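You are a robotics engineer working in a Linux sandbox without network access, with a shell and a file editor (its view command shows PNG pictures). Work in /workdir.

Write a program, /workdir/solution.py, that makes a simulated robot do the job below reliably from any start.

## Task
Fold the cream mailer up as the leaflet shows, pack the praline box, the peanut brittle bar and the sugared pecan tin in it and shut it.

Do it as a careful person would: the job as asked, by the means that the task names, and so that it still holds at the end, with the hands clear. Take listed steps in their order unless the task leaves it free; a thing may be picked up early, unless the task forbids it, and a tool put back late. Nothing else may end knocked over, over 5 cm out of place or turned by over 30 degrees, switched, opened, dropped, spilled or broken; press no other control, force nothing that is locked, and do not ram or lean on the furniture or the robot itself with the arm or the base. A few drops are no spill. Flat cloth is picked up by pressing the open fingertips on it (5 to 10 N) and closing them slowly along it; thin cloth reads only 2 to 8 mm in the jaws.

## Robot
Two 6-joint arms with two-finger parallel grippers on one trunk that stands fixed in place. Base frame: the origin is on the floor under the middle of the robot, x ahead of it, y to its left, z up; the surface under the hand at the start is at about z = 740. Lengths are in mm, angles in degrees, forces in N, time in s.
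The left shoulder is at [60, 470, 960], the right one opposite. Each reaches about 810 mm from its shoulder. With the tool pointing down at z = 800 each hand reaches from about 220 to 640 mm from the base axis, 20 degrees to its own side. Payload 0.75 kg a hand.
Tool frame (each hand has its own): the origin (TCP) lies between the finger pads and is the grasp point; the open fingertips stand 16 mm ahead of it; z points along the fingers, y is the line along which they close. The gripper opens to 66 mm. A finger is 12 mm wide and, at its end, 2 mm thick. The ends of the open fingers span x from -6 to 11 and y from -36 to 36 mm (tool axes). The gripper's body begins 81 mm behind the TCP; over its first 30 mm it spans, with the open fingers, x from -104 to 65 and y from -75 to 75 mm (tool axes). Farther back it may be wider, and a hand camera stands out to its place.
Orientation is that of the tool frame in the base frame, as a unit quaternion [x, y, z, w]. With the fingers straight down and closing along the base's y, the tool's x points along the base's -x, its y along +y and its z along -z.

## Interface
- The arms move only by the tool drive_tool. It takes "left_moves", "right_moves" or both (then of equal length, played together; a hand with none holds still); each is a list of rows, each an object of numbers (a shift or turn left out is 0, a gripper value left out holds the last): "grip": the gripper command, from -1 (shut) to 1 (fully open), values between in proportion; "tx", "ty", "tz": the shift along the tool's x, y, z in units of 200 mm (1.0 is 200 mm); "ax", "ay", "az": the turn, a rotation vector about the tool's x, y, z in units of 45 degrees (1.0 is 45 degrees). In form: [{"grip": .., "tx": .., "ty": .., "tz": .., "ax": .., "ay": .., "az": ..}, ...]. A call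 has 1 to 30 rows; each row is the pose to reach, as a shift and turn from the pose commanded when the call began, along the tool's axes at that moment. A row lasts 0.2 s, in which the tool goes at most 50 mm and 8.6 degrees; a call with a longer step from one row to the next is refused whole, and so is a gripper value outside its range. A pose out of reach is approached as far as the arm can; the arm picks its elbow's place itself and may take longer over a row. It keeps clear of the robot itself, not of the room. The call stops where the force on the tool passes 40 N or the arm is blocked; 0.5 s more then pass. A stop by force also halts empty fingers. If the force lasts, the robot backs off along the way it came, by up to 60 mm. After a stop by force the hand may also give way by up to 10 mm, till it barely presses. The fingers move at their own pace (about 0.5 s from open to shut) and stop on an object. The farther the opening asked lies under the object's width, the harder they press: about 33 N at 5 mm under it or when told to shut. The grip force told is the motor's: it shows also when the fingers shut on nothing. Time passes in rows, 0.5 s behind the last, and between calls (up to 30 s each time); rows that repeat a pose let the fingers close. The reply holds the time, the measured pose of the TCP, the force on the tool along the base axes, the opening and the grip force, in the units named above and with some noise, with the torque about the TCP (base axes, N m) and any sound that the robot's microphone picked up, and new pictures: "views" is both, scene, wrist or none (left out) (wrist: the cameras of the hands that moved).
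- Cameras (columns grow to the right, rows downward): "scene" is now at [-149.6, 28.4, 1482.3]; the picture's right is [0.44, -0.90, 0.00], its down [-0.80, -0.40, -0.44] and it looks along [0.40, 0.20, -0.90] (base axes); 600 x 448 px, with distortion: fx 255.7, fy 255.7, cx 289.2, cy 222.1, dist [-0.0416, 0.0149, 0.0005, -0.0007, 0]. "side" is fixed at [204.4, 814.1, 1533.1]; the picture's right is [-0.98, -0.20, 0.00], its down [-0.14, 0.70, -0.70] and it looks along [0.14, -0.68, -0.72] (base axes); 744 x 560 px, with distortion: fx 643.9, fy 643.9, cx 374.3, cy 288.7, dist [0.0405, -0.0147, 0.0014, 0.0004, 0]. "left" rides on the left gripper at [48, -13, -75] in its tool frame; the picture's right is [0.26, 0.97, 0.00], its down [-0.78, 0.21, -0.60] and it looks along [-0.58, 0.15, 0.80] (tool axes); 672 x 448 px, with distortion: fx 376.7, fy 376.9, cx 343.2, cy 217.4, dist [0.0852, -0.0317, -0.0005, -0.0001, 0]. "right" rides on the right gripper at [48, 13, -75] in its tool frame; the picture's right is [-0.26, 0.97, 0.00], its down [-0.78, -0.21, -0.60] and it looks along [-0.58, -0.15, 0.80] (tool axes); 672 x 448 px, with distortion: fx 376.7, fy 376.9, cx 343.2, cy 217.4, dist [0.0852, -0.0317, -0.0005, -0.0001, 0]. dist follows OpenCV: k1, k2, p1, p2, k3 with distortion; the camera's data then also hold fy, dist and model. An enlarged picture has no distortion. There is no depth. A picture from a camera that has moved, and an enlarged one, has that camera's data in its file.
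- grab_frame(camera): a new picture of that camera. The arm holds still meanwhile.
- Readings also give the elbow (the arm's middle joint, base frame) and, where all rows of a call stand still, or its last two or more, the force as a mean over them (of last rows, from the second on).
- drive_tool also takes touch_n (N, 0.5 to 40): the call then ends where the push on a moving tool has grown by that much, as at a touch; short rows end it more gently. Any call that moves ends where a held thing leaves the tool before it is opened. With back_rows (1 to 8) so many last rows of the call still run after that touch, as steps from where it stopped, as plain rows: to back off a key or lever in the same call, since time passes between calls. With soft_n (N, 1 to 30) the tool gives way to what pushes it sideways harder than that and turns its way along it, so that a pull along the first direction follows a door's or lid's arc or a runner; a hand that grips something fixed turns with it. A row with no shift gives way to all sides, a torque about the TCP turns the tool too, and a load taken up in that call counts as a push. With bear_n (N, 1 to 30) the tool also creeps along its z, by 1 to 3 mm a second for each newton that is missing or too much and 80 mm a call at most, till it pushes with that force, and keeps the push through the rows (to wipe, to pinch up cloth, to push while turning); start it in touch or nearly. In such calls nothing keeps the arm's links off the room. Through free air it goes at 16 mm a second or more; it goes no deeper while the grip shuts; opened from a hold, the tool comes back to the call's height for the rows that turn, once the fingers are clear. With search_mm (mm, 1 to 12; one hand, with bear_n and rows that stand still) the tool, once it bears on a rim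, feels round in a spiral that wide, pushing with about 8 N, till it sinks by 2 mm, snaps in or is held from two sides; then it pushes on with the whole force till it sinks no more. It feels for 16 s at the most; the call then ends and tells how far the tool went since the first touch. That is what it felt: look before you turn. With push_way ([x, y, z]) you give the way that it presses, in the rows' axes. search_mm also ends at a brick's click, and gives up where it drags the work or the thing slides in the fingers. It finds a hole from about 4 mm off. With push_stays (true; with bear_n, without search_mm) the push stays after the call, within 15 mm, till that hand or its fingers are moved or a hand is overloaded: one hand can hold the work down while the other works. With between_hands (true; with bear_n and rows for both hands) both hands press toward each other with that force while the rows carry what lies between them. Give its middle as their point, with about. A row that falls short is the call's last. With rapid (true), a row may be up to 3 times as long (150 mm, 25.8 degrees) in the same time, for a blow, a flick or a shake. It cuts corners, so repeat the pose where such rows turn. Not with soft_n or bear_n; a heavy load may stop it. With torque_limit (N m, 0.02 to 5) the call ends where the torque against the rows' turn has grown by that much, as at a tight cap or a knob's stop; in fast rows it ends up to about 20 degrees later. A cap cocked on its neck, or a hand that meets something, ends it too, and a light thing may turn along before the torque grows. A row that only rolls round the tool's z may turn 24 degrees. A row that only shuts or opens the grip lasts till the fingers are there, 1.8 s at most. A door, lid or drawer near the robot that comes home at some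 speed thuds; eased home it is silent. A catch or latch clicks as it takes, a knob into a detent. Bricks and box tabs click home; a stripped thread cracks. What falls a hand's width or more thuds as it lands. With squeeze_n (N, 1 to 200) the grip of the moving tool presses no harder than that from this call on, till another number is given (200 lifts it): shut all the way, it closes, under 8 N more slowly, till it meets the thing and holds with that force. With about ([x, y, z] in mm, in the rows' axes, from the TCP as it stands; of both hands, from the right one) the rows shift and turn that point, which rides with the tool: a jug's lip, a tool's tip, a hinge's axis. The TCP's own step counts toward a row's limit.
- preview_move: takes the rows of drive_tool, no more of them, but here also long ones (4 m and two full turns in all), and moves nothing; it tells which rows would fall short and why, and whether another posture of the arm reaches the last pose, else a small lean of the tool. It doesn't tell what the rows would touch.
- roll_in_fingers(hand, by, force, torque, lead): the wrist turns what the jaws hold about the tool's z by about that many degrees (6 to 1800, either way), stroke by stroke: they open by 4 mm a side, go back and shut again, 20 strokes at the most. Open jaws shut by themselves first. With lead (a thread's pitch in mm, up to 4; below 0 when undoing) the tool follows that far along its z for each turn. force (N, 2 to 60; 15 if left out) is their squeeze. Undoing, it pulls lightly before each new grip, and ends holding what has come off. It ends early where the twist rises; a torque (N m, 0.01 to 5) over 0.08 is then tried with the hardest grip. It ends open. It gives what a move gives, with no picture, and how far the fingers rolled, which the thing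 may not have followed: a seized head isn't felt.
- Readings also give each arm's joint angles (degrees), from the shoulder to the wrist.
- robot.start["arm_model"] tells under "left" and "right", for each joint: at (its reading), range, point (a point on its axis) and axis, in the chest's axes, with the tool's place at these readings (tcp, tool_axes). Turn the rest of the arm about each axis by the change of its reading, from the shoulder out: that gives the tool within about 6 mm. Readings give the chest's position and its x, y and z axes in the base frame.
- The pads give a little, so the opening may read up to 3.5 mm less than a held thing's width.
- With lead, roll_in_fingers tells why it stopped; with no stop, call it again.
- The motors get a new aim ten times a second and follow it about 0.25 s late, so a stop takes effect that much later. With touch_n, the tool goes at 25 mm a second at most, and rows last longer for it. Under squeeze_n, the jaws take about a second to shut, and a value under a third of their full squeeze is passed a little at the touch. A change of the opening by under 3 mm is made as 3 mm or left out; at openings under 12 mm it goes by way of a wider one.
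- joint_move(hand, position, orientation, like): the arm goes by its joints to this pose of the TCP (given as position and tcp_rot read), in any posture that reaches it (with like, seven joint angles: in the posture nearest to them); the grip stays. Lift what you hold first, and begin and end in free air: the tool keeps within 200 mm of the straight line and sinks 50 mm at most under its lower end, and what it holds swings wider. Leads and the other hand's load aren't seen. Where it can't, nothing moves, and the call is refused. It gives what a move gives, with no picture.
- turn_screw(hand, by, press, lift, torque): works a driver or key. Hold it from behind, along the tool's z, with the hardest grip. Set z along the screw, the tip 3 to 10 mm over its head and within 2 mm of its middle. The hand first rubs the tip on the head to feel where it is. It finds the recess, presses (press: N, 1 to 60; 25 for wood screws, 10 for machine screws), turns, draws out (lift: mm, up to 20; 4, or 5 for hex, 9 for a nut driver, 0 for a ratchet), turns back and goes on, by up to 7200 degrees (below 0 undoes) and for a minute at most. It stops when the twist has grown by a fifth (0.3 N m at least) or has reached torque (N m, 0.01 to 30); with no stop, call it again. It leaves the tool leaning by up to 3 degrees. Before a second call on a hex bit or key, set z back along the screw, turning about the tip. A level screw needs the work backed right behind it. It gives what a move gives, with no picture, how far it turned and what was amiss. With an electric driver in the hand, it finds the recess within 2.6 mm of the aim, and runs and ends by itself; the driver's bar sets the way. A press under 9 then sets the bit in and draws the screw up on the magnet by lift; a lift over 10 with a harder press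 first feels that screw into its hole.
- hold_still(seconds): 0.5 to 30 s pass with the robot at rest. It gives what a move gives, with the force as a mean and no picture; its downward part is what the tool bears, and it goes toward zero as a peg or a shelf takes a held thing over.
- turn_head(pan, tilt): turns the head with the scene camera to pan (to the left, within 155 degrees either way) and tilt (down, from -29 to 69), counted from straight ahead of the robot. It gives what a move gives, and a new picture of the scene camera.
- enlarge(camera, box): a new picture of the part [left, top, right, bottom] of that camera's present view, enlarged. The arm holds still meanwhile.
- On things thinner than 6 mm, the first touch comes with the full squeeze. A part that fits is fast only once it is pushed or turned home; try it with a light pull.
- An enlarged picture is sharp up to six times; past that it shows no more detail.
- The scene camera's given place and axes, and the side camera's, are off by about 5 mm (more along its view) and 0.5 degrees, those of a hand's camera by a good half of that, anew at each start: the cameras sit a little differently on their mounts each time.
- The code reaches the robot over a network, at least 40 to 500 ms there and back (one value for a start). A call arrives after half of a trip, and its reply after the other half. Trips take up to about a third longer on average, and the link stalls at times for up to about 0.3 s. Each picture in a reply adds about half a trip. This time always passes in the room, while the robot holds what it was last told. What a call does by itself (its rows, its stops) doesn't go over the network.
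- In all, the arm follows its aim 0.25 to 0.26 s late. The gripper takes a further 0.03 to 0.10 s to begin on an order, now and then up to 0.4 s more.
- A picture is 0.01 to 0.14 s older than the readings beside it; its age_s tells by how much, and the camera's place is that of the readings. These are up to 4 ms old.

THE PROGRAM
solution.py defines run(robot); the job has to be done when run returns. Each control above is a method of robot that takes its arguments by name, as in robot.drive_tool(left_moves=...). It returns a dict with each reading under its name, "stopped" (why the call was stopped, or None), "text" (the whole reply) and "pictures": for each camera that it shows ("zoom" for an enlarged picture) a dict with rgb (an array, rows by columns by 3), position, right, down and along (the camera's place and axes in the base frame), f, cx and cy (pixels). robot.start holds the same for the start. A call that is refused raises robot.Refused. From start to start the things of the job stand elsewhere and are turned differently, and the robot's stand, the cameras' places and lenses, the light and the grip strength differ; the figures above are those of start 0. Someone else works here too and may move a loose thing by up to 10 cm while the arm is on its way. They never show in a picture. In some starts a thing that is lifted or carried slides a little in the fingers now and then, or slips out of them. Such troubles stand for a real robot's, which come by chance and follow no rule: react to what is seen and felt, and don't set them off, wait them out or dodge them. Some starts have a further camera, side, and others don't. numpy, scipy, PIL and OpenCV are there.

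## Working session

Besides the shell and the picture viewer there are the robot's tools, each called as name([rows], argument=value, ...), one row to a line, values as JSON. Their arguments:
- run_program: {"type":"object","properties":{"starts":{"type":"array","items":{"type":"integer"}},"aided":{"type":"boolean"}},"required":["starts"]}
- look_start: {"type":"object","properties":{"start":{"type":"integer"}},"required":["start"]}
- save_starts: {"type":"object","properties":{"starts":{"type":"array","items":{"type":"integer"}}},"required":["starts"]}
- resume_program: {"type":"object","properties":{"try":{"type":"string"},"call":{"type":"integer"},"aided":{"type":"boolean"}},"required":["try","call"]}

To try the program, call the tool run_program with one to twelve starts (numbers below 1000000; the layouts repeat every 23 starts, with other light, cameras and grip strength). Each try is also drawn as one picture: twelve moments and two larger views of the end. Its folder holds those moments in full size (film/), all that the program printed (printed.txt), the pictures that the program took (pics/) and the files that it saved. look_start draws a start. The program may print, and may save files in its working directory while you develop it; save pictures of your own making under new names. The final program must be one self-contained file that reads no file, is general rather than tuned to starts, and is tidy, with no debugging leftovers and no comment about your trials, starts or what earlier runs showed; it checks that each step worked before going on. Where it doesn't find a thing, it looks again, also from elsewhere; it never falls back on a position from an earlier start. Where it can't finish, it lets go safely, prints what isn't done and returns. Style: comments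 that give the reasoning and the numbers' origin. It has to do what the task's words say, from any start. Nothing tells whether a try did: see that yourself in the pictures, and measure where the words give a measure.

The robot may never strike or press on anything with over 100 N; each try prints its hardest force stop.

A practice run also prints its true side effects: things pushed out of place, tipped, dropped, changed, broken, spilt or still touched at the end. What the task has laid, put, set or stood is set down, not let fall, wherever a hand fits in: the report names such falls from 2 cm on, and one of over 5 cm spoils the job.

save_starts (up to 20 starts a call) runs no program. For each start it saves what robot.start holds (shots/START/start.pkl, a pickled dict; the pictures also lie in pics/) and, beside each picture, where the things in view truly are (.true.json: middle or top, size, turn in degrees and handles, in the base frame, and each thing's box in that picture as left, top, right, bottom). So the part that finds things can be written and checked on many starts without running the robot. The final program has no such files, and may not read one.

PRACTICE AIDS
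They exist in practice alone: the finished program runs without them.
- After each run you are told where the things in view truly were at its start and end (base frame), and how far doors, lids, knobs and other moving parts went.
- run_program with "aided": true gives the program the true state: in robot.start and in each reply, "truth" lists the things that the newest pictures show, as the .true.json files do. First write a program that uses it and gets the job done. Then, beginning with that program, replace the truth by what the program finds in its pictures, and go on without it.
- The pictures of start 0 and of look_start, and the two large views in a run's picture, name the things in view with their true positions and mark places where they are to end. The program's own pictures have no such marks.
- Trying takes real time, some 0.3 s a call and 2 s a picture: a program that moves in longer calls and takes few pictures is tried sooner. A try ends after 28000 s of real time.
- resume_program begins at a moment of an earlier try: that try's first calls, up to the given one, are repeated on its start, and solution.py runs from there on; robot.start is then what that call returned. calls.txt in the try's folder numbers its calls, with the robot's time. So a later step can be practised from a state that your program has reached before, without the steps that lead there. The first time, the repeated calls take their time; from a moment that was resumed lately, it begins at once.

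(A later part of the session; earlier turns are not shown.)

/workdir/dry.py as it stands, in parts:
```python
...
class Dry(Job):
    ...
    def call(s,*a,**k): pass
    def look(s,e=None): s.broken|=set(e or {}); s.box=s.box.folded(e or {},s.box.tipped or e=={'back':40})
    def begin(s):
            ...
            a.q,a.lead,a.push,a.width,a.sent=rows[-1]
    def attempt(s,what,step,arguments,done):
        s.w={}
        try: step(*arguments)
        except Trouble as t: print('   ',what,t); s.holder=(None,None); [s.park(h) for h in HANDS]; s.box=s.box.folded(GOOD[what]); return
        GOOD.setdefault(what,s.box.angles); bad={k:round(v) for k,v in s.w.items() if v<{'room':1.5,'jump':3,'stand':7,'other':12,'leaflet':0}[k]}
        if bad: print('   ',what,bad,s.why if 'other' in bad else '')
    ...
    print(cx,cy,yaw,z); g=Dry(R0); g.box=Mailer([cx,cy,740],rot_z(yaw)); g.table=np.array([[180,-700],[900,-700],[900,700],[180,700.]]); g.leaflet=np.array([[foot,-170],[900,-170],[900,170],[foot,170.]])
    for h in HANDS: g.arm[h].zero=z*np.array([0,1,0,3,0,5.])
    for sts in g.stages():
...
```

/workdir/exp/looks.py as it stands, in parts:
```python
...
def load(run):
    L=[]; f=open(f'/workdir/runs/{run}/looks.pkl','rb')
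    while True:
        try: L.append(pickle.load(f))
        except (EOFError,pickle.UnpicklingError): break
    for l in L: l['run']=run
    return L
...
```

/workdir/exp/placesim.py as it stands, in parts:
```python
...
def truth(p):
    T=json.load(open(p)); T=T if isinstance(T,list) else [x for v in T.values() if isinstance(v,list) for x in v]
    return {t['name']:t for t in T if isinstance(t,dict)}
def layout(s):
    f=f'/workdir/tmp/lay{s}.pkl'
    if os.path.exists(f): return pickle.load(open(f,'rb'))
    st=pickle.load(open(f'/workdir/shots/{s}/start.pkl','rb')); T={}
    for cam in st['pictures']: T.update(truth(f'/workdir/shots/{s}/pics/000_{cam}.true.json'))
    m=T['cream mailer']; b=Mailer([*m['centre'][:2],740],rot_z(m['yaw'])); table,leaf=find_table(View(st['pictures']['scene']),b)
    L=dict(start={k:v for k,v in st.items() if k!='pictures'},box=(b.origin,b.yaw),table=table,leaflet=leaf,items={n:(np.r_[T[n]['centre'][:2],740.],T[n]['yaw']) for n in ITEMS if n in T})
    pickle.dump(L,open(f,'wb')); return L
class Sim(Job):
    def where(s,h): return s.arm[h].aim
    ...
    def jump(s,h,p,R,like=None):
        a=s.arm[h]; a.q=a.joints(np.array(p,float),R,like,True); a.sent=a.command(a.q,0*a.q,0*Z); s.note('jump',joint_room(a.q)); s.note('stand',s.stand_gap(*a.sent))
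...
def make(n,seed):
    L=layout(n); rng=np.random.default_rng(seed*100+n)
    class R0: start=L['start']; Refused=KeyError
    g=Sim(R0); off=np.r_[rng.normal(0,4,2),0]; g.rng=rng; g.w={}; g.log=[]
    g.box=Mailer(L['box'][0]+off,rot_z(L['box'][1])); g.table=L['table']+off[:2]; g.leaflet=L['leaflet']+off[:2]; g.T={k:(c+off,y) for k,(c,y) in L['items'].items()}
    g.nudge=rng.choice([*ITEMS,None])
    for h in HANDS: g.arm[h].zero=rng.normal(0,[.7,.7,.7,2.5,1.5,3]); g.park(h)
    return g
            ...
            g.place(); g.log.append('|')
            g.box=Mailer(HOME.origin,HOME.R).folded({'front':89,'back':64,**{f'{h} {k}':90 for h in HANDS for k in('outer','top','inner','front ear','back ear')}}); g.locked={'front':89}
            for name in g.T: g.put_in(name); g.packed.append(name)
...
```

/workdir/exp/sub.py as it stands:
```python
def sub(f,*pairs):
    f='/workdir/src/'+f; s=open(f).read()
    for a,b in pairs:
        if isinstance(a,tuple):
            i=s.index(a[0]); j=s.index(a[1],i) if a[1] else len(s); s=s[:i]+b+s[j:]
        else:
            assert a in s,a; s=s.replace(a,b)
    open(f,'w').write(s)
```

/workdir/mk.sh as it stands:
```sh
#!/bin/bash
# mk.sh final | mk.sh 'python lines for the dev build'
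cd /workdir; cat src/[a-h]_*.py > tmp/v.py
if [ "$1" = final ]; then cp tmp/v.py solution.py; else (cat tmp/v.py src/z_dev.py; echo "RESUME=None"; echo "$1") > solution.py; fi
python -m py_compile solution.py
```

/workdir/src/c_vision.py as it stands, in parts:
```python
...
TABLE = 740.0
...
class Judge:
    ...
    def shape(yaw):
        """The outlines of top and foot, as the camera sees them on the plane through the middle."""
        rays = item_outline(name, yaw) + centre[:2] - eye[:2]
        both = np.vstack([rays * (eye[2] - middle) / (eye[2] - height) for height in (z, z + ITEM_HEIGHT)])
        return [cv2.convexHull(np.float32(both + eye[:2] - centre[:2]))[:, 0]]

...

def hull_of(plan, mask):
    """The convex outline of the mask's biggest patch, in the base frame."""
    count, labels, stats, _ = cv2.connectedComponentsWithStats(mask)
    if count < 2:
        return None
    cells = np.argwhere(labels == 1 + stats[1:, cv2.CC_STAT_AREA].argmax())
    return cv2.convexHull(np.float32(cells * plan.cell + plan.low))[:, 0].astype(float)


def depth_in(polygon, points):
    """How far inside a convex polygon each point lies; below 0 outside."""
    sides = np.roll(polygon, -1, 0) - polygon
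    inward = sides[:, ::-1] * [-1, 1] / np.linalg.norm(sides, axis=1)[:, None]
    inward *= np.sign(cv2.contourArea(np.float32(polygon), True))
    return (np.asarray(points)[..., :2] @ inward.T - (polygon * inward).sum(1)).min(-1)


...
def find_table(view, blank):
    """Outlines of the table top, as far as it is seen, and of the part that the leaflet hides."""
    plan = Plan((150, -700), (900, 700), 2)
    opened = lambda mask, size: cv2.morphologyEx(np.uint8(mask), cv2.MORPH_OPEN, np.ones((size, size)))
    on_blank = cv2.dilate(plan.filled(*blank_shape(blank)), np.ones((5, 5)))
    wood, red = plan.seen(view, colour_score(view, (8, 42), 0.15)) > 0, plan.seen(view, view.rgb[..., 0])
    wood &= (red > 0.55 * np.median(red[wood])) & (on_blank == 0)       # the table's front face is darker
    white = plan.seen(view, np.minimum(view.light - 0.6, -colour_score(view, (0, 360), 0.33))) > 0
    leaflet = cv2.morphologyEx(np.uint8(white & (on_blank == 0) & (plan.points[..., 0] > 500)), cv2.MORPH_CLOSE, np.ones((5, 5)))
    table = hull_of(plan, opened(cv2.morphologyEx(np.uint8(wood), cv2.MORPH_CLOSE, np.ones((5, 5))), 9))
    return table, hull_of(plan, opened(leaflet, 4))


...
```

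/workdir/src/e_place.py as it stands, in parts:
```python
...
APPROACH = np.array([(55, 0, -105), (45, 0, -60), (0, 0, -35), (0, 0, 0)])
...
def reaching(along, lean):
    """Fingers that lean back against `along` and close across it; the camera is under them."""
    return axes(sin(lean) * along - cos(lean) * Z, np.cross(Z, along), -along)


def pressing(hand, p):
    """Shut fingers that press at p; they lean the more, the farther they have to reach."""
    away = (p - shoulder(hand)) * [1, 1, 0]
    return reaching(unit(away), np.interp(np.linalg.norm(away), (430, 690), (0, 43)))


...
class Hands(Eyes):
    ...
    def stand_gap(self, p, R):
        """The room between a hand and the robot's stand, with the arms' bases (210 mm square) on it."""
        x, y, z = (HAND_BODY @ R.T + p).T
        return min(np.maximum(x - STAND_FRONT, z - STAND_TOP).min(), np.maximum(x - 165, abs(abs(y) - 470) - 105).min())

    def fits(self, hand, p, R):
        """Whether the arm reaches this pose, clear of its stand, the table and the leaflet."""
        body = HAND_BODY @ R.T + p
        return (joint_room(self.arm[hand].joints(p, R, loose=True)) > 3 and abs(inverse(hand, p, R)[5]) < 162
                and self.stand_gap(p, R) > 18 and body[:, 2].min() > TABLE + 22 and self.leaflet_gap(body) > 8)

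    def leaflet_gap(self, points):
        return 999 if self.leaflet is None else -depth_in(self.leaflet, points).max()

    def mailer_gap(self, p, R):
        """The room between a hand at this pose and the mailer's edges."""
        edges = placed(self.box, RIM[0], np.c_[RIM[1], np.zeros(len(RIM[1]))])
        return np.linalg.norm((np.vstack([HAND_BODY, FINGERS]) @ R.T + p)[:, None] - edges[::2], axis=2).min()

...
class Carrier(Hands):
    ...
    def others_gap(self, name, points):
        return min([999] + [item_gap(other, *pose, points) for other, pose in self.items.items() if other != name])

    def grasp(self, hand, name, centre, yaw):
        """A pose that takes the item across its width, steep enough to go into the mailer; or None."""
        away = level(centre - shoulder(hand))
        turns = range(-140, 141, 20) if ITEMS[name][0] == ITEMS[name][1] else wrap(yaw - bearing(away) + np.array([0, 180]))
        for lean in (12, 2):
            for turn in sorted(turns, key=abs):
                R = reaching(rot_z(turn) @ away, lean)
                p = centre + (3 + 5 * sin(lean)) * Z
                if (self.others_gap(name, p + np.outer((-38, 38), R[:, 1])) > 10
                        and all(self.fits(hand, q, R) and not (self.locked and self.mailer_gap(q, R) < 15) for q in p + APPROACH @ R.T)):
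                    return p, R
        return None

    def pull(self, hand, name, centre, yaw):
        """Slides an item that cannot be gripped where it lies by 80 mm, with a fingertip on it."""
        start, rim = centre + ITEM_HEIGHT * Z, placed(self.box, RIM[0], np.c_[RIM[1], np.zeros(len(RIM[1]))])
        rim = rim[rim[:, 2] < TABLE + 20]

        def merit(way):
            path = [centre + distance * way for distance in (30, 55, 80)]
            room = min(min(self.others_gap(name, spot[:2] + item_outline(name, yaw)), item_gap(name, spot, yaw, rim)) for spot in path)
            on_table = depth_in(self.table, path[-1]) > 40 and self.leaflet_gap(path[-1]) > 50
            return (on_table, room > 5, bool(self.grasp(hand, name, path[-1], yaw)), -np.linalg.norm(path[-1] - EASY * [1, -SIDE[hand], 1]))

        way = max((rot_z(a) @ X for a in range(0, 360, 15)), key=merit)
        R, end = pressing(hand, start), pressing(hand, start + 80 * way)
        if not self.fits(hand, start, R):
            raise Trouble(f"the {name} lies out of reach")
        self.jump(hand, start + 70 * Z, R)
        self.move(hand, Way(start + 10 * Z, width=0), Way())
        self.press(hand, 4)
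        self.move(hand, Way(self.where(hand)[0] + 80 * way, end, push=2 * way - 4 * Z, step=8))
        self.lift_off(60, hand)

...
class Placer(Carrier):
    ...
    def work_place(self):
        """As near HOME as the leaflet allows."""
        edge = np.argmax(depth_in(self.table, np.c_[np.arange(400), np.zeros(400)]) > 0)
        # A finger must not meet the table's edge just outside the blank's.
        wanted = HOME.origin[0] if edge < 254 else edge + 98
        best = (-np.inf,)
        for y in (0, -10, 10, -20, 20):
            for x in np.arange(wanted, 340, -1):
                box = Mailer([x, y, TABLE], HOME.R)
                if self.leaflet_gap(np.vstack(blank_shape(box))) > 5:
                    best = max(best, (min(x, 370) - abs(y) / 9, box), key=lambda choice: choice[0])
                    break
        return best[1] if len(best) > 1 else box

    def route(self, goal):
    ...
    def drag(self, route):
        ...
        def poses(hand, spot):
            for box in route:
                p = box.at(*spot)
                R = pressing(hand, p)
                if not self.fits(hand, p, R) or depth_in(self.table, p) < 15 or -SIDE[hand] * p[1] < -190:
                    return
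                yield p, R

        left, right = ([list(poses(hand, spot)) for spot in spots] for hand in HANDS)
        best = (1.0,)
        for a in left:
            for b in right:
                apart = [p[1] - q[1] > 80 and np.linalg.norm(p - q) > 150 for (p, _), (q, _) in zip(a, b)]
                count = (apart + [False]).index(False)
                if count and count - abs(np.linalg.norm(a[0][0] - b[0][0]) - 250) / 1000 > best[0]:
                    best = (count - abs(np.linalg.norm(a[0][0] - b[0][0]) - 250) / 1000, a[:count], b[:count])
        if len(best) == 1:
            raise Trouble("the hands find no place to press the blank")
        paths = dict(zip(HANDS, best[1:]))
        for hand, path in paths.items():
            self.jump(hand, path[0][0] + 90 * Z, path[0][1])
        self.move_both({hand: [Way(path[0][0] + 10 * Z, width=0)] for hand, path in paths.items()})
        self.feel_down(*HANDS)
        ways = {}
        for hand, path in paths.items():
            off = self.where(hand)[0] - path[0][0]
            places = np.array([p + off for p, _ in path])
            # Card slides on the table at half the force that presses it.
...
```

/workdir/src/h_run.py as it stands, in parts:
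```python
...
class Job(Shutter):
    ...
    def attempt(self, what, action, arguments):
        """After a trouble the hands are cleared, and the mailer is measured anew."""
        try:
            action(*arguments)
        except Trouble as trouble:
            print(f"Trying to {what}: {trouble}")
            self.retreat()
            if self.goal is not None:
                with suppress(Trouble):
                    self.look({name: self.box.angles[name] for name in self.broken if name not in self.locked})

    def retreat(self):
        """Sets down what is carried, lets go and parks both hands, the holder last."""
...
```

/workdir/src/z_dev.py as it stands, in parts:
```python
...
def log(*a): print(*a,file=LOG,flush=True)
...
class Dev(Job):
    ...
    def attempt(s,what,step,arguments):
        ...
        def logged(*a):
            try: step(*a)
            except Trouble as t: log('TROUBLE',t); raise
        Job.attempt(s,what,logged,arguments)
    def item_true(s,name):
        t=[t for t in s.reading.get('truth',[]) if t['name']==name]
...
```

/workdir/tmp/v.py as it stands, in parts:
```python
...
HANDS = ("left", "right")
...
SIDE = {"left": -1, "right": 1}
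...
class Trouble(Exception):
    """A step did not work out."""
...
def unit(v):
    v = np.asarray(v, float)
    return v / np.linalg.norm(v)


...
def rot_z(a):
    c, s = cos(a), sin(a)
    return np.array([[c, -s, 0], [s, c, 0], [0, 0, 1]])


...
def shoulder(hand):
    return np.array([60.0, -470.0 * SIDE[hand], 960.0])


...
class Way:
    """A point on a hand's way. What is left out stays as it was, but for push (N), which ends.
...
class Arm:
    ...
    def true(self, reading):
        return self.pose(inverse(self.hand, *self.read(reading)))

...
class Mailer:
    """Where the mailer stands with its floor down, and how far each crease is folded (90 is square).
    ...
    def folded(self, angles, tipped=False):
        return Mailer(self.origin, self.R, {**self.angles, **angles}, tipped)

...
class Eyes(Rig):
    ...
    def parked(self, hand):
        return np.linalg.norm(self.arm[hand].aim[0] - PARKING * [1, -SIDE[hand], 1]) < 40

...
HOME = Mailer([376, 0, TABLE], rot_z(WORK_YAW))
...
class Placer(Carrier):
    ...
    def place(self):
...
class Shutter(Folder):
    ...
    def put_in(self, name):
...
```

```bash
cd /workdir && cat > tmp/t.py <<'E'
import sys,glob,pickle,os; sys.path.insert(0,'/workdir/exp')
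from placesim import *
import __main__
__main__.Load=Load
best={}
for f in sorted(glob.glob('/workdir/runs/0[67]*/states.pkl')):
    n=int(f.split('start')[1].split('/')[0].split('_')[0])%23
    try: S=[pickle.loads(v)[0] for v in pickle.load(open(f,'rb')).values()]
    except Exception as e: continue
    S=[s for s in S if s.get('table') is not None]
    if S: best[n]=(S[0]['table'],S[0]['leaflet'])
for n in range(23):
    L=layout(n); o=f"{n} pic {L['table'].min(0)} {L['table'].max(0)} leaf {L['leaflet'].min(0)} {L['leaflet'].max(0)}"
    if n in best:
        L['table'],L['leaflet']=best[n]; pickle.dump(L,open(f'/workdir/tmp/lay{n}.pkl','wb')); o+=f" RUN {L['table'].min(0)} {L['table'].max(0)} leaf {L['leaflet'].min(0)} {L['leaflet'].max(0)}"
    print(o)
E
python tmp/t.py
```

```text
0 pic [ 214. -610.] [876. 698.] leaf [660. -82.] [898. 234.] RUN [ 218. -592.] [864. 698.] leaf [656. -78.] [898. 426.]
1 pic [ 150. -644.] [898. 698.] leaf [ 670. -166.] [898. 114.] RUN [ 216. -642.] [898. 646.] leaf [ 656. -178.] [898. 314.]
2 pic [ 266. -658.] [898.  56.] leaf [ 718. -234.] [898. 114.] RUN [ 268. -636.] [898. 656.] leaf [ 722. -214.] [898. 258.]
3 pic [ 212. -562.] [898. 698.] leaf [676. -14.] [898. 234.] RUN [ 216. -544.] [898. 698.] leaf [674.  -4.] [898. 482.]
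4 pic [ 274. -640.] [898.  74.] leaf [712. -84.] [898.  66.] RUN [ 268. -644.] [898. 698.] leaf [716. -88.] [898. 384.]
5 pic [ 218. -658.] [880.  38.] leaf [ 692. -260.] [898. 104.] RUN [ 212. -654.] [898. 634.] leaf [ 688. -268.] [898. 222.]
6 pic [210. -92.] [898. 698.] leaf [ 648. -144.] [898. 280.] RUN [ 218. -598.] [898. 688.] leaf [ 650. -138.] [898. 358.]
7 pic [ 212. -694.] [876. 598.] leaf [ 594. -422.] [898.  76.]
8 pic [ 150. -642.] [898.  42.] leaf [ 606. -290.] [898. 106.] RUN [ 150. -644.] [898. 648.] leaf [ 620. -280.] [898. 222.]
9 pic [ 272. -700.] [898. -60.] leaf [ 684. -360.] [898. -28.] RUN [ 264. -700.] [898. 548.] leaf [ 686. -374.] [898. 108.]
10 pic [ 220. -554.] [898. 698.] leaf [ 642. -158.] [898. 248.]
11 pic [ 218. -662.] [898. 644.] leaf [ 680. -250.] [898.  -6.]
12 pic [ 224. -700.] [898. 624.] leaf [ 644. -428.] [898.  66.]
13 pic [266. -76.] [898. 698.] leaf [752.   8.] [898. 344.] RUN [ 274. -546.] [898. 698.] leaf [734.   6.] [898. 482.]
14 pic [ 222. -700.] [884. 610.] leaf [ 610. -378.] [898.  98.] RUN [ 218. -700.] [870. 590.] leaf [ 596. -450.] [898.  76.]
15 pic [ 220. -700.] [874.  38.] leaf [ 618. -228.] [898.  92.] RUN [ 224. -692.] [872.  52.] leaf [ 618. -224.] [898. 286.]
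16 pic [ 222. -604.] [874. 698.] leaf [630. -94.] [898. 254.] RUN [ 222. -598.] [862. -32.] leaf [620. -96.] [898. 418.]
17 pic [ 212. -700.] [ 898. -106.] leaf [ 610. -506.] [898.  12.]
18 pic [ 180. -700.] [898. 652.] leaf [ 622. -378.] [898.   6.] RUN [ 150. -700.] [898. 690.] leaf [ 630. -372.] [898. 120.]
19 pic [ 214. -654.] [898. 644.] leaf [ 682. -178.] [898. 156.]
20 pic [208. 104.] [850. 698.] leaf [616. -84.] [898. 166.] RUN [ 218. -546.] [898. 698.] leaf [634. -94.] [898. 404.]
21 pic [ 182. -700.] [ 862. -188.] leaf [ 626. -306.] [898. -88.] RUN [ 218. -700.] [898. 608.] leaf [ 630. -312.] [898. 200.]
22 pic [ 224. -648.] [898. 650.] leaf [ 634. -378.] [898. 134.] RUN [ 218. -644.] [862. 642.] leaf [ 620. -382.] [898. 130.]
```

```bash
cd /workdir && cat > tmp/e.py <<'E'
import sys; sys.path.insert(0,'/workdir/exp')
from sub import sub
sub('c_vision.py',
('''def hull_of(plan, mask):
    """The convex outline of the mask's biggest patch, in the base frame."""''','''def hull_of(plan, mask, share):
    """The convex outline of the mask's patches that have at least this share of the biggest one's size."""'''),
('''    cells = np.argwhere(labels == 1 + stats[1:, cv2.CC_STAT_AREA].argmax())
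''','''    sizes = np.r_[0, stats[1:, cv2.CC_STAT_AREA]]
    cells = np.argwhere(sizes[labels] >= share * sizes.max())
'''),
('''    table = hull_of(plan, opened(cv2.morphologyEx(np.uint8(wood), cv2.MORPH_CLOSE, np.ones((5, 5))), 9))
    return table, hull_of(plan, opened(leaflet, 4))''','''    wood = opened(cv2.morphologyEx(np.uint8(wood), cv2.MORPH_CLOSE, np.ones((5, 5))), 9)
    # Blank and leaflet together may cut the wood in two.
    return hull_of(plan, wood, 0.1), hull_of(plan, opened(leaflet, 4), 1)'''))
E
python tmp/e.py && ./mk.sh 'Dev.TRIES=3' && cat > tmp/t.py <<'E'
import sys,glob,pickle,os; sys.path.insert(0,'/workdir/exp')
from placesim import *
for n in (7,10,11,12,17,19,15,16):
    old=layout(n); os.remove(f'/workdir/tmp/lay{n}.pkl'); L=layout(n)
    lo=old['leaflet'].min(0); L['leaflet']=old['leaflet'] if n in(15,16) else np.array([lo,lo+[0,400],[898,lo[1]+500],[898,lo[1]]])
    pickle.dump(L,open(f'/workdir/tmp/lay{n}.pkl','wb')); print(n,L['table'].min(0),L['table'].max(0))
E
python tmp/t.py; time python exp/placesim.py 'range(23)' 'range(12)' 2>&1 | cut -c1-230
```

```text
7 [ 212. -694.] [876. 598.]
10 [ 220. -554.] [898. 698.]
11 [ 218. -662.] [898. 644.]
12 [ 224. -700.] [898. 624.]
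17 [ 206. -700.] [898. 546.]
19 [ 214. -654.] [898. 644.]
15 [ 220. -700.] [874. 698.]
16 [ 222. -604.] [874. 698.]
0 0  {'stand': 9} moved pick bar pick tin drag(379,53,-139) drag(375,1,-92) | pick box pick bar pick tin
0 7  {'stand': 9} moved pick bar pick tin drag(379,55,-140) drag(374,1,-89) | pick box pick bar pick tin
3 7 !! the praline box lies out of reach {} pull bar pick bar drag(377,2,-90) | moved pull box
7 10  {} pick bar moved pick tin drag(336,17,-90) drag(337,19,-90) drag(337,20,-90) drag(337,22,-91) drag(336,20,-91) drag(337,21,-89) drag(336,20,-90) drag(337,20,-91) drag(337,21,-90) drag(336,21,-91) drag(338,20,-90) | pick box
11 3  {'leaflet': -1} pick bar drag(377,-0,-92) | moved pick box pick bar pick tin
11 5  {'leaflet': -1} moved pick bar drag(375,-2,-90) | pick box pick bar pick tin
11 6  {'leaflet': -4} moved pick bar drag(376,-2,-90) | pick box pick bar pick tin
11 7  {'leaflet': -10} pick bar drag(375,-0,-88) | pick box pick bar pick tin
11 10  {'leaflet': -3} moved pick bar drag(377,-0,-89) | pick box pick bar pick tin
12 1 !! the sugared pecan tin lies out of reach {} pick box drag(376,-3,-89) | pick box pick bar moved pull tin
16 0  {'leaflet': -6} pick bar pick tin drag(378,1,-90) | pick box pick bar pick tin
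16 2  {'leaflet': -5} moved pick bar pick tin drag(377,-1,-87) drag(376,0,-90) | pick box pick bar pick tin
16 3  {'leaflet': -10} moved pick bar pick tin drag(377,1,-90) | pick box pick bar pick tin
16 4  {'leaflet': -14} moved pick bar pick tin drag(376,1,-91) | pick box pick bar pick tin
16 6  {'leaflet': -8} moved pick bar pick tin drag(375,2,-90) | pick box pick bar pick tin
16 7  {'leaflet': -16} moved pick bar pick tin drag(379,-0,-91) | pick box pick bar pick tin
16 8  {'leaflet': -32} pick bar pick tin drag(379,6,-90) | moved pick box pick bar pick tin
16 11  {'leaflet': -15} pick bar pick tin drag(366,-5,-91) drag(376,1,-90) | moved pull box pick box pick bar pick tin
17 0  {'leaflet': -4} pick box moved pick bar drag(375,-7,-87) drag(374,-2,-91) | pick box pick bar pick tin
17 2  {'leaflet': -3} pick box pick bar drag(372,1,-91) drag(376,-0,-91) | pick box pick bar pick tin
17 3  {'leaflet': 0} moved pick box pick bar drag(379,1,-91) | pick box pick bar pick tin
18 2 !! the sugared pecan tin lies out of reach {} pick box pick bar moved pull tin
18 4  {'stand': 11} pick box pick bar moved pull tin pick tin drag(384,-25,-126) drag(373,-6,-89) | pick box pick bar pick tin
21 7  {'stand': 10} pick box drag(374,-1,-88) | pick box moved pull bar pick bar pick tin
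22 0 !! the sugared pecan tin lies out of reach {} drag(360,-1,-91) | pick box pick bar pull tin
22 5  {'stand': 6} pick bar drag(367,1,-90) | moved pull box pick box pick bar pick tin
22 6  {'stand': 4} pick bar drag(364,1,-89) | moved pick box pick bar pick tin
22 10 !! the sugared pecan tin lies out of reach {} pick bar drag(364,0,-90) | pick box pick bar pull tin
real	1m48.892s
user	1m54.941s
sys	0m0.071s
```

```bash
cd /workdir && cat > tmp/t.py <<'E'
import sys,glob,pickle,os; sys.path.insert(0,'/workdir/exp')
from placesim import *
T={}
for c in ('scene','side'): T.update(truth(f'/workdir/shots/16/pics/000_{c}.true.json'))
print([k for k in T if 'mailer' not in k]); print(layout(16)['leaflet'].tolist())
import traceback
for n,seed in ((3,7),(12,1),(18,2),(22,0),(22,10)):
    g=make(n,seed)
    try:
        g.place(); g.box=Mailer(HOME.origin,HOME.R).folded({'front':89,'back':64,**{f'{h} {k}':90 for h in HANDS for k in('outer','top','inner','front ear','back ear')}}); g.locked={'front':89}
        for name in g.T: g.put_in(name); g.packed.append(name)
    except Trouble as t: print(n,t,[(k[-3:],c[:2].round(),round(y)) for k,(c,y) in g.T.items() if k in str(t)])
E
python tmp/t.py; python - <<'E'
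import cv2,numpy as np
a=cv2.imread('/workdir/shots/16/pics/000_side.png'); b=cv2.imread('/workdir/shots/22/pics/000_side.png')
ims=[i for i in (a,b) if i is not None]; cv2.imwrite('/workdir/tmp/a.png',np.hstack(ims)); print(len(ims))
E
```

```text
['praline box', 'peanut brittle bar', 'sugared pecan tin']
[[898.0, 418.0], [894.0, 418.0], [862.0, 408.0], [768.0, 378.0], [712.0, 360.0], [622.0, 330.0], [620.0, 328.0], [620.0, 316.0], [632.0, 208.0], [654.0, 18.0], [662.0, -48.0], [666.0, -80.0], [668.0, -86.0], [670.0, -88.0], [706.0, -90.0], [754.0, -92.0], [876.0, -96.0], [898.0, -96.0]]
3 the praline box lies out of reach [('box', array([643., 306.]), 170)]
12 the sugared pecan tin lies out of reach [('tin', array([ 569., -247.]), 0)]
18 the sugared pecan tin lies out of reach [('tin', array([ 230., -343.]), 117)]
22 the sugared pecan tin lies out of reach [('tin', array([ 243., -368.]), -26)]
22 the sugared pecan tin lies out of reach [('tin', array([ 249., -367.]), -26)]
2
```

View /workdir/tmp/a.png

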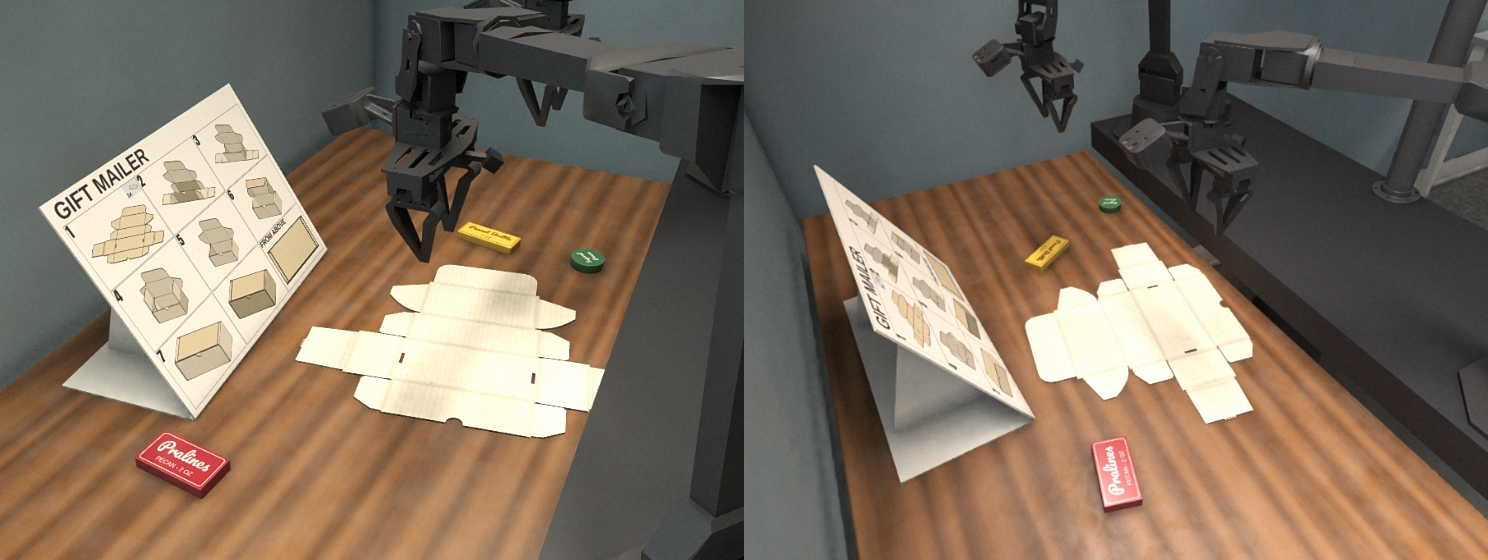

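```bash
cd /workdir && cat > tmp/e.py <<'E'
import sys; sys.path.insert(0,'/workdir/exp')
from sub import sub
sub('e_place.py',
('''    def leaflet_gap(self, points):
        return 999 if self.leaflet is None else -depth_in(self.leaflet, points).max()
''','''    def leaflet_gap(self, points):
        """The leaflet leans back by some 25 degrees, so there is more room higher up."""
        if np.shape(points)[-1] == 3:
            points = points - 0.3 * (points[..., 2:] - TABLE) * X
        return 999 if self.leaflet is None else -depth_in(self.leaflet, points).max()
'''),
('''def pressing(hand, p):
    """Shut fingers that press at p; they lean the more, the farther they have to reach."""
    away = (p - shoulder(hand)) * [1, 1, 0]
    return reaching(unit(away), np.interp(np.linalg.norm(away), (430, 690), (0, 43)))
''','''def pressing(hand, p, turn=0, lean=0):
    """Shut fingers that press at p; they lean the more, the farther they have to reach."""
    away = (p - shoulder(hand)) * [1, 1, 0]
    return reaching(unit(away), lean + np.interp(np.linalg.norm(away), (430, 690), (0, 43))) @ rot_z(turn)
'''),
(('''        way = max((rot_z(a) @ X for a''','''        self.jump(hand, start + 70 * Z, R)'''),'''        for way in sorted((rot_z(a) @ X for a in range(0, 360, 15)), key=merit, reverse=True):
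            poses = (pressing(hand, start, turn, lean) for lean in (0, 10, -12, -25) for turn in (0, 45, -45, 90, -90))
            R = next((R for R in poses if all(self.fits(hand, p, R) for p in (start, start + 70 * Z, start + 80 * way))), None)
            if R is not None:
                break
        else:
            raise Trouble(f"the {name} lies out of reach")
'''),
('''Way(self.where(hand)[0] + 80 * way, end, push''','''Way(self.where(hand)[0] + 80 * way, push'''),
('''            for x in np.arange(wanted, 340, -1):''','''            for x in np.arange(wanted, 320, -1):'''),
('''        return best[1] if len(best) > 1 else box
''','''        if len(best) == 1:
            raise Trouble("the leaflet leaves no room for the blank")
        return best[1]
'''))
E
python tmp/e.py && ./mk.sh 'Dev.TRIES=3' && time python exp/placesim.py 'range(23)' 'range(20)' 2>&1 | cut -c1-230
```

```text
0 0  {'stand': 9} moved pick bar pick tin drag(379,53,-139) drag(375,1,-92) | pick box pick bar pick tin
0 7  {'stand': 9} moved pick bar pick tin drag(379,55,-140) drag(374,1,-89) | pick box pick bar pick tin
0 15  {'stand': 9} pick bar pick tin drag(375,59,-138) drag(375,-1,-91) | pick box pick bar pick tin
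0 18  {'stand': 6} pick bar pick tin drag(381,54,-138) drag(378,1,-90) | pick box pick bar pick tin
6 16  {'stand': 10} pick bar pick tin drag(378,-3,-90) | pick box pick bar pick tin
16 11  {'leaflet': -11} pick bar pick tin drag(366,-5,-91) drag(376,1,-90) | moved pick box pick bar pick tin
18 4  {'stand': 11} pick box pick bar moved pull tin pick tin drag(384,-25,-126) drag(373,-6,-89) | pick box pick bar pick tin
21 7  {'stand': 10} pick box drag(374,-1,-88) | pick box moved pull bar pick bar pick tin
22 5  {'stand': 6} pick bar drag(367,1,-90) | moved pull box pick box pick bar pick tin
22 6  {'stand': 4} pick bar drag(364,1,-89) | moved pick box pick bar pick tin
real	3m17.277s
user	3m25.696s
sys	0m0.166s
```

```bash
cd /workdir && cat > tmp/t.py <<'E'
import sys,glob,pickle,os; sys.path.insert(0,'/workdir/exp')
from placesim import *
import traceback
def note(s,k,v):
    if v<{'jump':0,'stand':11,'leaflet':0}[k] and v<s.w.get(k,999): s.why=(k,round(v),[f.name for f in traceback.extract_stack()[-6:-2]],s.carried and s.carried[:2],{h:s.where(h)[0] for h in HANDS if not s.parked(h)})
    s.w[k]=min(s.w.get(k,999),v)
Sim.note=note
for n,seed in ((0,0),(0,18),(6,16),(16,11),(18,4),(21,7),(22,5),(22,6)):
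    g=make(n,seed)
    g.place(); g.box=Mailer(HOME.origin,HOME.R).folded({'front':89,'back':64,**{f'{h} {k}':90 for h in HANDS for k in('outer','top','inner','front ear','back ear')}}); g.locked={'front':89}
    for name in g.T: g.put_in(name); g.packed.append(name)
    print(n,g.why)
E
python tmp/t.py
```

```text
0 ('stand', 9, ['<module>', 'place', 'drag', 'drag'], None, {'left': array([376., 125., 743.]), 'right': array([285., -29., 743.])})
0 ('stand', 6, ['<module>', 'place', 'drag', 'drag'], None, {'left': array([376., 125., 743.]), 'right': array([288., -30., 743.])})
6 ('stand', 10, ['<module>', 'place', 'drag', 'drag'], None, {'left': array([376., 125., 743.]), 'right': array([283., -72., 743.])})
16 ('leaflet', -11, ['<module>', 'put_in', 'move'], ('left', 'praline box'), {'left': array([656., 410., 774.])})
18 ('stand', 11, ['clear', 'take', 'pick', 'move'], None, {'right': array([ 309., -421.,  846.])})
21 ('stand', 10, ['<module>', 'place', 'drag', 'drag'], None, {'left': array([376., 190., 743.]), 'right': array([ 266., -215.,  743.])})
22 ('stand', 6, ['put_in', 'take', 'pick', 'move'], None, {'right': array([ 314., -404.,  835.])})
22 ('stand', 4, ['put_in', 'take', 'pick', 'move'], None, {'right': array([ 312., -403.,  835.])})
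```

```bash
cd /workdir && cat > tmp/e.py <<'E'
import sys; sys.path.insert(0,'/workdir/exp')
from sub import sub
sub('e_place.py',
('''                if not self.fits(hand, p, R) or depth_in(self.table, p) < 15 or -SIDE[hand] * p[1] < -190:
''','''                # To press, the hand is told to go some 10 mm deeper, and the robot checks that pose against its stand.
                if (not self.fits(hand, p, R) or self.stand_gap(p - 10 * Z, R) < 16
                        or depth_in(self.table, p) < 15 or -SIDE[hand] * p[1] < -190):
'''),
('''                if (self.others_gap(name, p + np.outer((-38, 38), R[:, 1])) > 10
                        and all(self.fits(hand, q, R) and not (self.locked and self.mailer_gap(q, R) < 15) for q in p + APPROACH @ R.T)):
''','''                path = p + np.linspace(APPROACH[:-1], APPROACH[1:], 4).reshape(-1, 3) @ R.T
                if (self.others_gap(name, p + np.outer((-38, 38), R[:, 1])) > 10 and all(self.fits(hand, q, R) for q in path)
                        and not (self.locked and min(self.mailer_gap(q, R) for q in path[::2]) < 15)):
'''))
sub('h_run.py',
('''        except Trouble as trouble:
            print(f"Trying to''','''        except (Trouble, ValueError, cv2.error) as trouble:      # the latter two from a picture that shows nothing useful
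            print(f"Trying to'''),
('''        except Trouble as trouble:
            self.retreat()
            print(f"Not done''','''        except Exception as trouble:        # whatever it is, the hands let go safely
            self.retreat()
            print(f"Not done'''))
sub('z_dev.py',
('''            except Trouble as t: log('TROUBLE',t); raise
''','''            except Trouble as t: log('TROUBLE',t); raise
            except Exception: log('TROUBLE',traceback.format_exc()); raise
'''))
E
python tmp/e.py && ./mk.sh 'Dev.TRIES=3' && sed -i 's/    def attempt(s,what,step,arguments,done):/    def hand_view(s,h): pass\n    mount={"left":(np.c_[[.26,.97,0],[-.78,.21,-.6],[-.58,.15,.8]],np.array([44,-13,-90.]))}\n    def attempt(s,what,step,arguments,done):/; s/def look(s,e=None)/def look(s,e=None,v=None)/' dry.py && python dry.py '[(373,0,-90,627,0),(360,10,-93,615,1),(392,-10,-87,700,-1)]' && python exp/placesim.py '[0,6,15,16,18,21,22]' 'range(12)' 2>&1 | cut -c1-230
```

```text
373 0 -90 0Traceback (most recent call last):
  File "/workdir/dry.py", line 56, in <module>
    for st in sts: g.attempt(*st)
                   ~~~~~~~~~^^^^^
  File "/workdir/dry.py", line 46, in attempt
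    try: step(*arguments)
         ~~~~^^^^^^^^^^^^
  File "<string>", line 2039, in tuck_in
  File "<string>", line 2044, in check_lid
KeyError: 'left'
```

```bash
cd /workdir && sed -i 's/    for h in HANDS: g.arm\[h\].zero=z/    g.mount=Dry.mount\n    for h in HANDS: g.arm[h].zero=z/' dry.py && python dry.py '[(373,0,-90,627,0),(360,10,-93,615,1),(392,-10,-87,700,-1)]' && python exp/placesim.py '[0,6,15,16,18,21,22]' 'range(12)' 2>&1 | cut -c1-230; wc solution.py
```

```text
373 0 -90 0
360 10 -93 1
392 -10 -87 -1
0 0  {'stand': 9} moved pick bar pick tin drag(379,53,-139) drag(375,1,-92) | pick box pick bar pick tin
0 7  {'stand': 9} moved pick bar pick tin drag(379,55,-140) drag(374,1,-89) | pick box pick bar pick tin
16 11  {'leaflet': -11} pick bar pick tin drag(366,-5,-91) drag(376,1,-90) | moved pick box pick bar pick tin
18 4  {'stand': 11} pick box pick bar moved pull tin pick tin drag(384,-25,-126) drag(373,-6,-89) | pick box pick bar pick tin
21 7  {'stand': 10} pick box drag(374,-1,-88) | pick box moved pull bar pick bar pick tin
  2292  14962 117444 solution.py
```

```bash
cd /workdir && sed -i 's/self.stand_gap(p - 10 \* Z, R) < 16/self.stand_gap(p - [8, 0, 10], R) < 16/; s/the hand is told to go some 10 mm deeper, and/and pull, the hand is told to go some 10 mm farther, and/' src/e_place.py && sed -i 's/# To press, and pull,/# To press and pull,/' src/e_place.py && grep -n "To press" src/e_place.py && ./mk.sh 'Dev.TRIES=3' && python exp/placesim.py '[0,15,16,18,21]' 'range(16)' 2>&1 | cut -c1-230
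```

```text
334:                # To press and pull, the hand is told to go some 10 mm farther, and the robot checks that pose against its stand.
0 0  {'stand': 11} moved pick bar pick tin drag(386,69,-157) drag(375,1,-92) | pick box pick bar pick tin
16 11  {'leaflet': -11} pick bar pick tin drag(366,-5,-91) drag(376,1,-90) | moved pick box pick bar pick tin
18 4  {'stand': 11} pick box pick bar moved pull tin pick tin drag(384,-25,-126) drag(373,-6,-89) | pick box pick bar pick tin
```

run_program(starts=[47,50,51,52,53,56,57,58,63,65,84,85], aided=true)

```text
start 47: the program ran to its end; ended at 1086 s after 699 calls; force stops 0; side effects: none; picture: runs/072_start47/film.png
truly, at the start (base frame, mm): cream mailer middle [366.0, -117.0, 741.0], turned -70.0 degrees; praline box middle [508.0, 364.0, 748.0], turned 168.0 degrees; cream mailer inside top [370.0, -116.0, 743.0], turned -70.0 degrees; peanut brittle bar middle [544.0, -358.0, 748.0], turned 175.0 degrees; sugared pecan tin middle [301.0, -341.0, 748.0], turned -105.0 degrees; cream mailer right inner wall middle [431.0, -299.0, 741.0], turned to -0.0 degrees (shut 90.0, open 0.0); cream mailer right wall top middle [420.0, -268.0, 741.0], turned to -0.0 degrees (shut 90.0, open 0.0); cream mailer right outer wall middle [408.0, -235.0, 741.0], turned to -0.0 degrees (shut 90.0, open 0.0); cream mailer right back ear middle [472.0, -195.0, 741.0], turned to 0.0 degrees (shut 90.0, open 0.0); cream mailer left wall top middle [313.0, 34.0, 741.0], turned to -0.0 degrees (shut 90.0, open 0.0); cream mailer left inner wall middle [301.0, 66.0, 741.0], turned to -0.0 degrees (shut 90.0, open 0.0); cream mailer left outer wall middle [325.0, 1.0, 741.0], turned to -0.0 degrees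 (shut 90.0, open 0.0); cream mailer left back ear middle [399.0, 10.0, 741.0], turned to 0.0 degrees (shut 90.0, open 0.0); cream mailer right front ear middle [333.0, -244.0, 741.0], turned to -0.0 degrees (shut 90.0, open 0.0); cream mailer right lid wing middle [541.0, -166.0, 741.0], turned to 0.0 degrees (shut 90.0, open 0.0); cream mailer left lid wing middle [471.0, 31.0, 741.0], turned to 0.0 degrees (shut 90.0, open 0.0)
truly, at the end (base frame, mm): cream mailer middle [373.0, 6.0, 741.0], turned -89.0 degrees; praline box middle [385.0, 5.0, 751.0], turned 93.0 degrees; cream mailer inside top [377.0, 6.0, 743.0], turned -89.0 degrees; peanut brittle bar middle [379.0, 7.0, 767.0], turned -88.0 degrees; sugared pecan tin middle [381.0, 4.0, 783.0], turned -82.0 degrees; cream mailer left wall top middle [371.0, 96.0, 805.0], turned to 81.9 degrees (shut 90.0, open 0.0); cream mailer right wall top middle [375.0, -85.0, 805.0], turned to 80.4 degrees (shut 90.0, open 0.0); cream mailer left front ear middle [346.0, 95.0, 772.0], turned to 89.3 degrees (shut 90.0, open 0.0); cream mailer left outer wall middle [371.0, 99.0, 773.0], turned to 89.6 degrees (shut 90.0, open 0.0); cream mailer left inner wall middle [371.0, 92.0, 775.0], turned to 97.4 degrees (shut 90.0, open 0.0)
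truly, parts that move: cream mailer right inner wall turns from 90 (shut) to 0 (open) degrees: -0 at the start, -0 to 109.3 on the way, 98.8 at the end; cream mailer right wall top turns from 90 (shut) to 0 (open) degrees: -0 at the start, -0 to 93.9 on the way, 80.4 at the end; cream mailer right outer wall turns from 90 (shut) to 0 (open) degrees: -0 at the start, -0 to 90.4 on the way, 89.6 at the end; cream mailer right back ear turns from 90 (shut) to 0 (open) degrees: 0 at the start, -1.2 to 136.6 on the way, 89.4 at the end; cream mailer left wall top turns from 90 (shut) to 0 (open) degrees: -0 at the start, -0 to 96.2 on the way, 81.9 at the end; cream mailer left inner wall turns from 90 (shut) to 0 (open) degrees: -0 at the start, -0 to 101.9 on the way, 97.4 at the end; cream mailer left outer wall turns from 90 (shut) to 0 (open) degrees: -0 at the start, -0 to 90.4 on the way, 89.6 at the end; cream mailer left back ear turns from 90 (shut) to 0 (open) degrees: 0 at the start, -8.8 to 137 on the way, 89.4 at the end
The mailer is folded, packed and shut.

start 50: the program ran to its end; ended at 1159 s after 640 calls; force stops 0; side effects: none; picture: runs/072_start50/film.png
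truly, at the start (base frame, mm): cream mailer middle [353.0, -24.0, 741.0], turned -94.0 degrees; praline box middle [559.0, 249.0, 748.0], turned 8.0 degrees; cream mailer inside top [357.0, -25.0, 743.0], turned -94.0 degrees; peanut brittle bar middle [390.0, -325.0, 748.0], turned 33.0 degrees; sugared pecan tin middle [629.0, -235.0, 748.0], turned 49.0 degrees; cream mailer right inner wall middle [341.0, -218.0, 741.0], turned to -0.0 degrees (shut 90.0, open 0.0); cream mailer left outer wall middle [361.0, 100.0, 741.0], turned to -0.0 degrees (shut 90.0, open 0.0); cream mailer right wall top middle [343.0, -184.0, 741.0], turned to -0.0 degrees (shut 90.0, open 0.0); cream mailer left front ear middle [287.0, 89.0, 741.0], turned to -0.0 degrees (shut 90.0, open 0.0); cream mailer left wall top middle [363.0, 135.0, 741.0], turned to -0.0 degrees (shut 90.0, open 0.0); cream mailer right back ear middle [420.0, -138.0, 741.0], turned to 0.0 degrees (shut 90.0, open 0.0); cream mailer left back ear middle [434.0, 80.0, 741.0], turned to 0.0 degrees (shut 90.0, open 0.0); cream mailer left inner wall middle [366.0, 169.0, 741.0], turned to -0.0 degrees (shut 90.0, open 0.0); cream mailer right outer wall middle [345.0, -149.0, 741.0], turned to -0.0 degrees (shut 90.0, open 0.0); cream mailer right lid wing middle [495.0, -138.0, 741.0], turned to 0.0 degrees (shut 90.0, open 0.0); cream mailer front wall middle [278.0, -20.0, 741.0], turned to -0.0 degrees (shut 90.0, open 0.0)
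truly, at the end (base frame, mm): cream mailer middle [372.0, -6.0, 741.0], turned -91.0 degrees; praline box middle [384.0, -8.0, 751.0], turned -91.0 degrees; cream mailer inside top [376.0, -6.0, 743.0], turned -91.0 degrees; peanut brittle bar middle [378.0, -5.0, 767.0], turned 88.0 degrees; sugared pecan tin middle [379.0, -4.0, 783.0], turned 115.0 degrees; cream mailer right wall top middle [370.0, -97.0, 805.0], turned to 82.0 degrees (shut 90.0, open 0.0); cream mailer right front ear middle [345.0, -96.0, 772.0], turned to 89.3 degrees (shut 90.0, open 0.0); cream mailer right outer wall middle [370.0, -100.0, 773.0], turned to 89.6 degrees (shut 90.0, open 0.0); cream mailer left wall top middle [374.0, 84.0, 805.0], turned to 81.1 degrees (shut 90.0, open 0.0); cream mailer right inner wall middle [370.0, -93.0, 775.0], turned to 97.3 degrees (shut 90.0, open 0.0)
truly, parts that move: cream mailer right inner wall turns from 90 (shut) to 0 (open) degrees: -0 at the start, -0 to 104.6 on the way, 97.3 at the end; cream mailer left outer wall turns from 90 (shut) to 0 (open) degrees: -0 at the start, -0 to 90.4 on the way, 89.6 at the end; cream mailer right wall top turns from 90 (shut) to 0 (open) degrees: -0 at the start, -0.1 to 86 on the way, 82 at the end; cream mailer left front ear turns from 90 (shut) to 0 (open) degrees: -0 at the start, -7.1 to 142.9 on the way, 89.3 at the end; cream mailer left wall top turns from 90 (shut) to 0 (open) degrees: -0 at the start, -0 to 88.9 on the way, 81.1 at the end; cream mailer right back ear turns from 90 (shut) to 0 (open) degrees: 0 at the start, -1.1 to 134.8 on the way, 89.4 at the end; cream mailer left back ear turns from 90 (shut) to 0 (open) degrees: 0 at the start, -8.4 to 136.3 on the way, 89.4 at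 the end; cream mailer left inner wall turns from 90 (shut) to 0 (open) degrees: -0 at the start, -0 to 108.5 on the way, 98.2 at the end
The mailer is folded, packed and shut.

start 51: the program ran to its end; ended at 969 s after 634 calls; force stops 0; side effects: none; picture: runs/072_start51/film.png
truly, at the start (base frame, mm): cream mailer middle [356.0, 12.0, 741.0], turned -109.0 degrees; praline box middle [561.0, 233.0, 748.0], turned 77.0 degrees; cream mailer inside top [360.0, 10.0, 743.0], turned -109.0 degrees; peanut brittle bar middle [530.0, -249.0, 748.0], turned 124.0 degrees; sugared pecan tin middle [449.0, -355.0, 748.0], turned 42.0 degrees; cream mailer right inner wall middle [295.0, -172.0, 741.0], turned to -0.0 degrees (shut 90.0, open 0.0); cream mailer right wall top middle [305.0, -140.0, 741.0], turned to -0.0 degrees (shut 90.0, open 0.0); cream mailer right outer wall middle [316.0, -107.0, 741.0], turned to -0.0 degrees (shut 90.0, open 0.0); cream mailer right back ear middle [392.0, -115.0, 741.0], turned to 0.0 degrees (shut 90.0, open 0.0); cream mailer right front ear middle [252.0, -68.0, 741.0], turned to -0.0 degrees (shut 90.0, open 0.0); cream mailer front wall middle [285.0, 36.0, 741.0], turned to 0.0 degrees (shut 90.0, open 0.0); cream mailer left front ear middle [321.0, 138.0, 741.0], turned to -0.0 degrees (shut 90.0, open 0.0); cream mailer right lid wing middle [464.0, -135.0, 741.0], turned to 0.0 degrees (shut 90.0, open 0.0); cream mailer left outer wall middle [396.0, 130.0, 741.0], turned to -0.0 degrees (shut 90.0, open 0.0); cream mailer back wall middle [428.0, -13.0, 741.0], turned to -0.0 degrees (shut 90.0, open 0.0); cream mailer left wall top middle [407.0, 163.0, 741.0], turned to -0.0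 degrees (shut 90.0, open 0.0)
truly, at the end (base frame, mm): cream mailer middle [382.0, 7.0, 741.0], turned -91.0 degrees; praline box middle [397.0, 5.0, 751.0], turned 90.0 degrees; cream mailer inside top [386.0, 7.0, 743.0], turned -91.0 degrees; peanut brittle bar middle [387.0, 11.0, 767.0], turned -90.0 degrees; sugared pecan tin middle [389.0, 10.0, 783.0], turned 116.0 degrees; cream mailer left wall top middle [383.0, 97.0, 805.0], turned to 80.5 degrees (shut 90.0, open 0.0); cream mailer right wall top middle [382.0, -83.0, 805.0], turned to 81.2 degrees (shut 90.0, open 0.0); cream mailer left front ear middle [358.0, 98.0, 772.0], turned to 89.3 degrees (shut 90.0, open 0.0); cream mailer left outer wall middle [383.0, 101.0, 773.0], turned to 89.6 degrees (shut 90.0, open 0.0); cream mailer right front ear middle [356.0, -83.0, 772.0], turned to 89.3 degrees (shut 90.0, open 0.0); cream mailer right outer wall middle [382.0, -86.0, 773.0], turned to 89.6 degrees (shut 90.0, open 0.0)
truly, parts that move: cream mailer right inner wall turns from 90 (shut) to 0 (open) degrees: -0 at the start, -0 to 111.3 on the way, 98.1 at the end; cream mailer right wall top turns from 90 (shut) to 0 (open) degrees: -0 at the start, -0 to 92 on the way, 81.2 at the end; cream mailer right outer wall turns from 90 (shut) to 0 (open) degrees: -0 at the start, -0 to 90.4 on the way, 89.6 at the end; cream mailer right back ear turns from 90 (shut) to 0 (open) degrees: 0 at the start, -1.2 to 136.7 on the way, 89.4 at the end; cream mailer right front ear turns from 90 (shut) to 0 (open) degrees: -0 at the start, -18.3 to 137.7 on the way, 89.3 at the end; cream mailer front wall turns from 90 (shut) to 0 (open) degrees: 0 at the start, 0 to 143 on the way, 89.3 at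 the end; cream mailer left front ear turns from 90 (shut) to 0 (open) degrees: -0 at the start, -18.3 to 142.1 on the way, 89.3 at the end; cream mailer right lid wing turns from 90 (shut) to 0 (open) degrees: 0 at the start, 0 to 172 on the way, 101.7 at the end
The mailer is folded, packed and shut.

start 52: the program ran to its end; ended at 1198 s after 856 calls; force stops 0; side effects: none; picture: runs/072_start52/film.png
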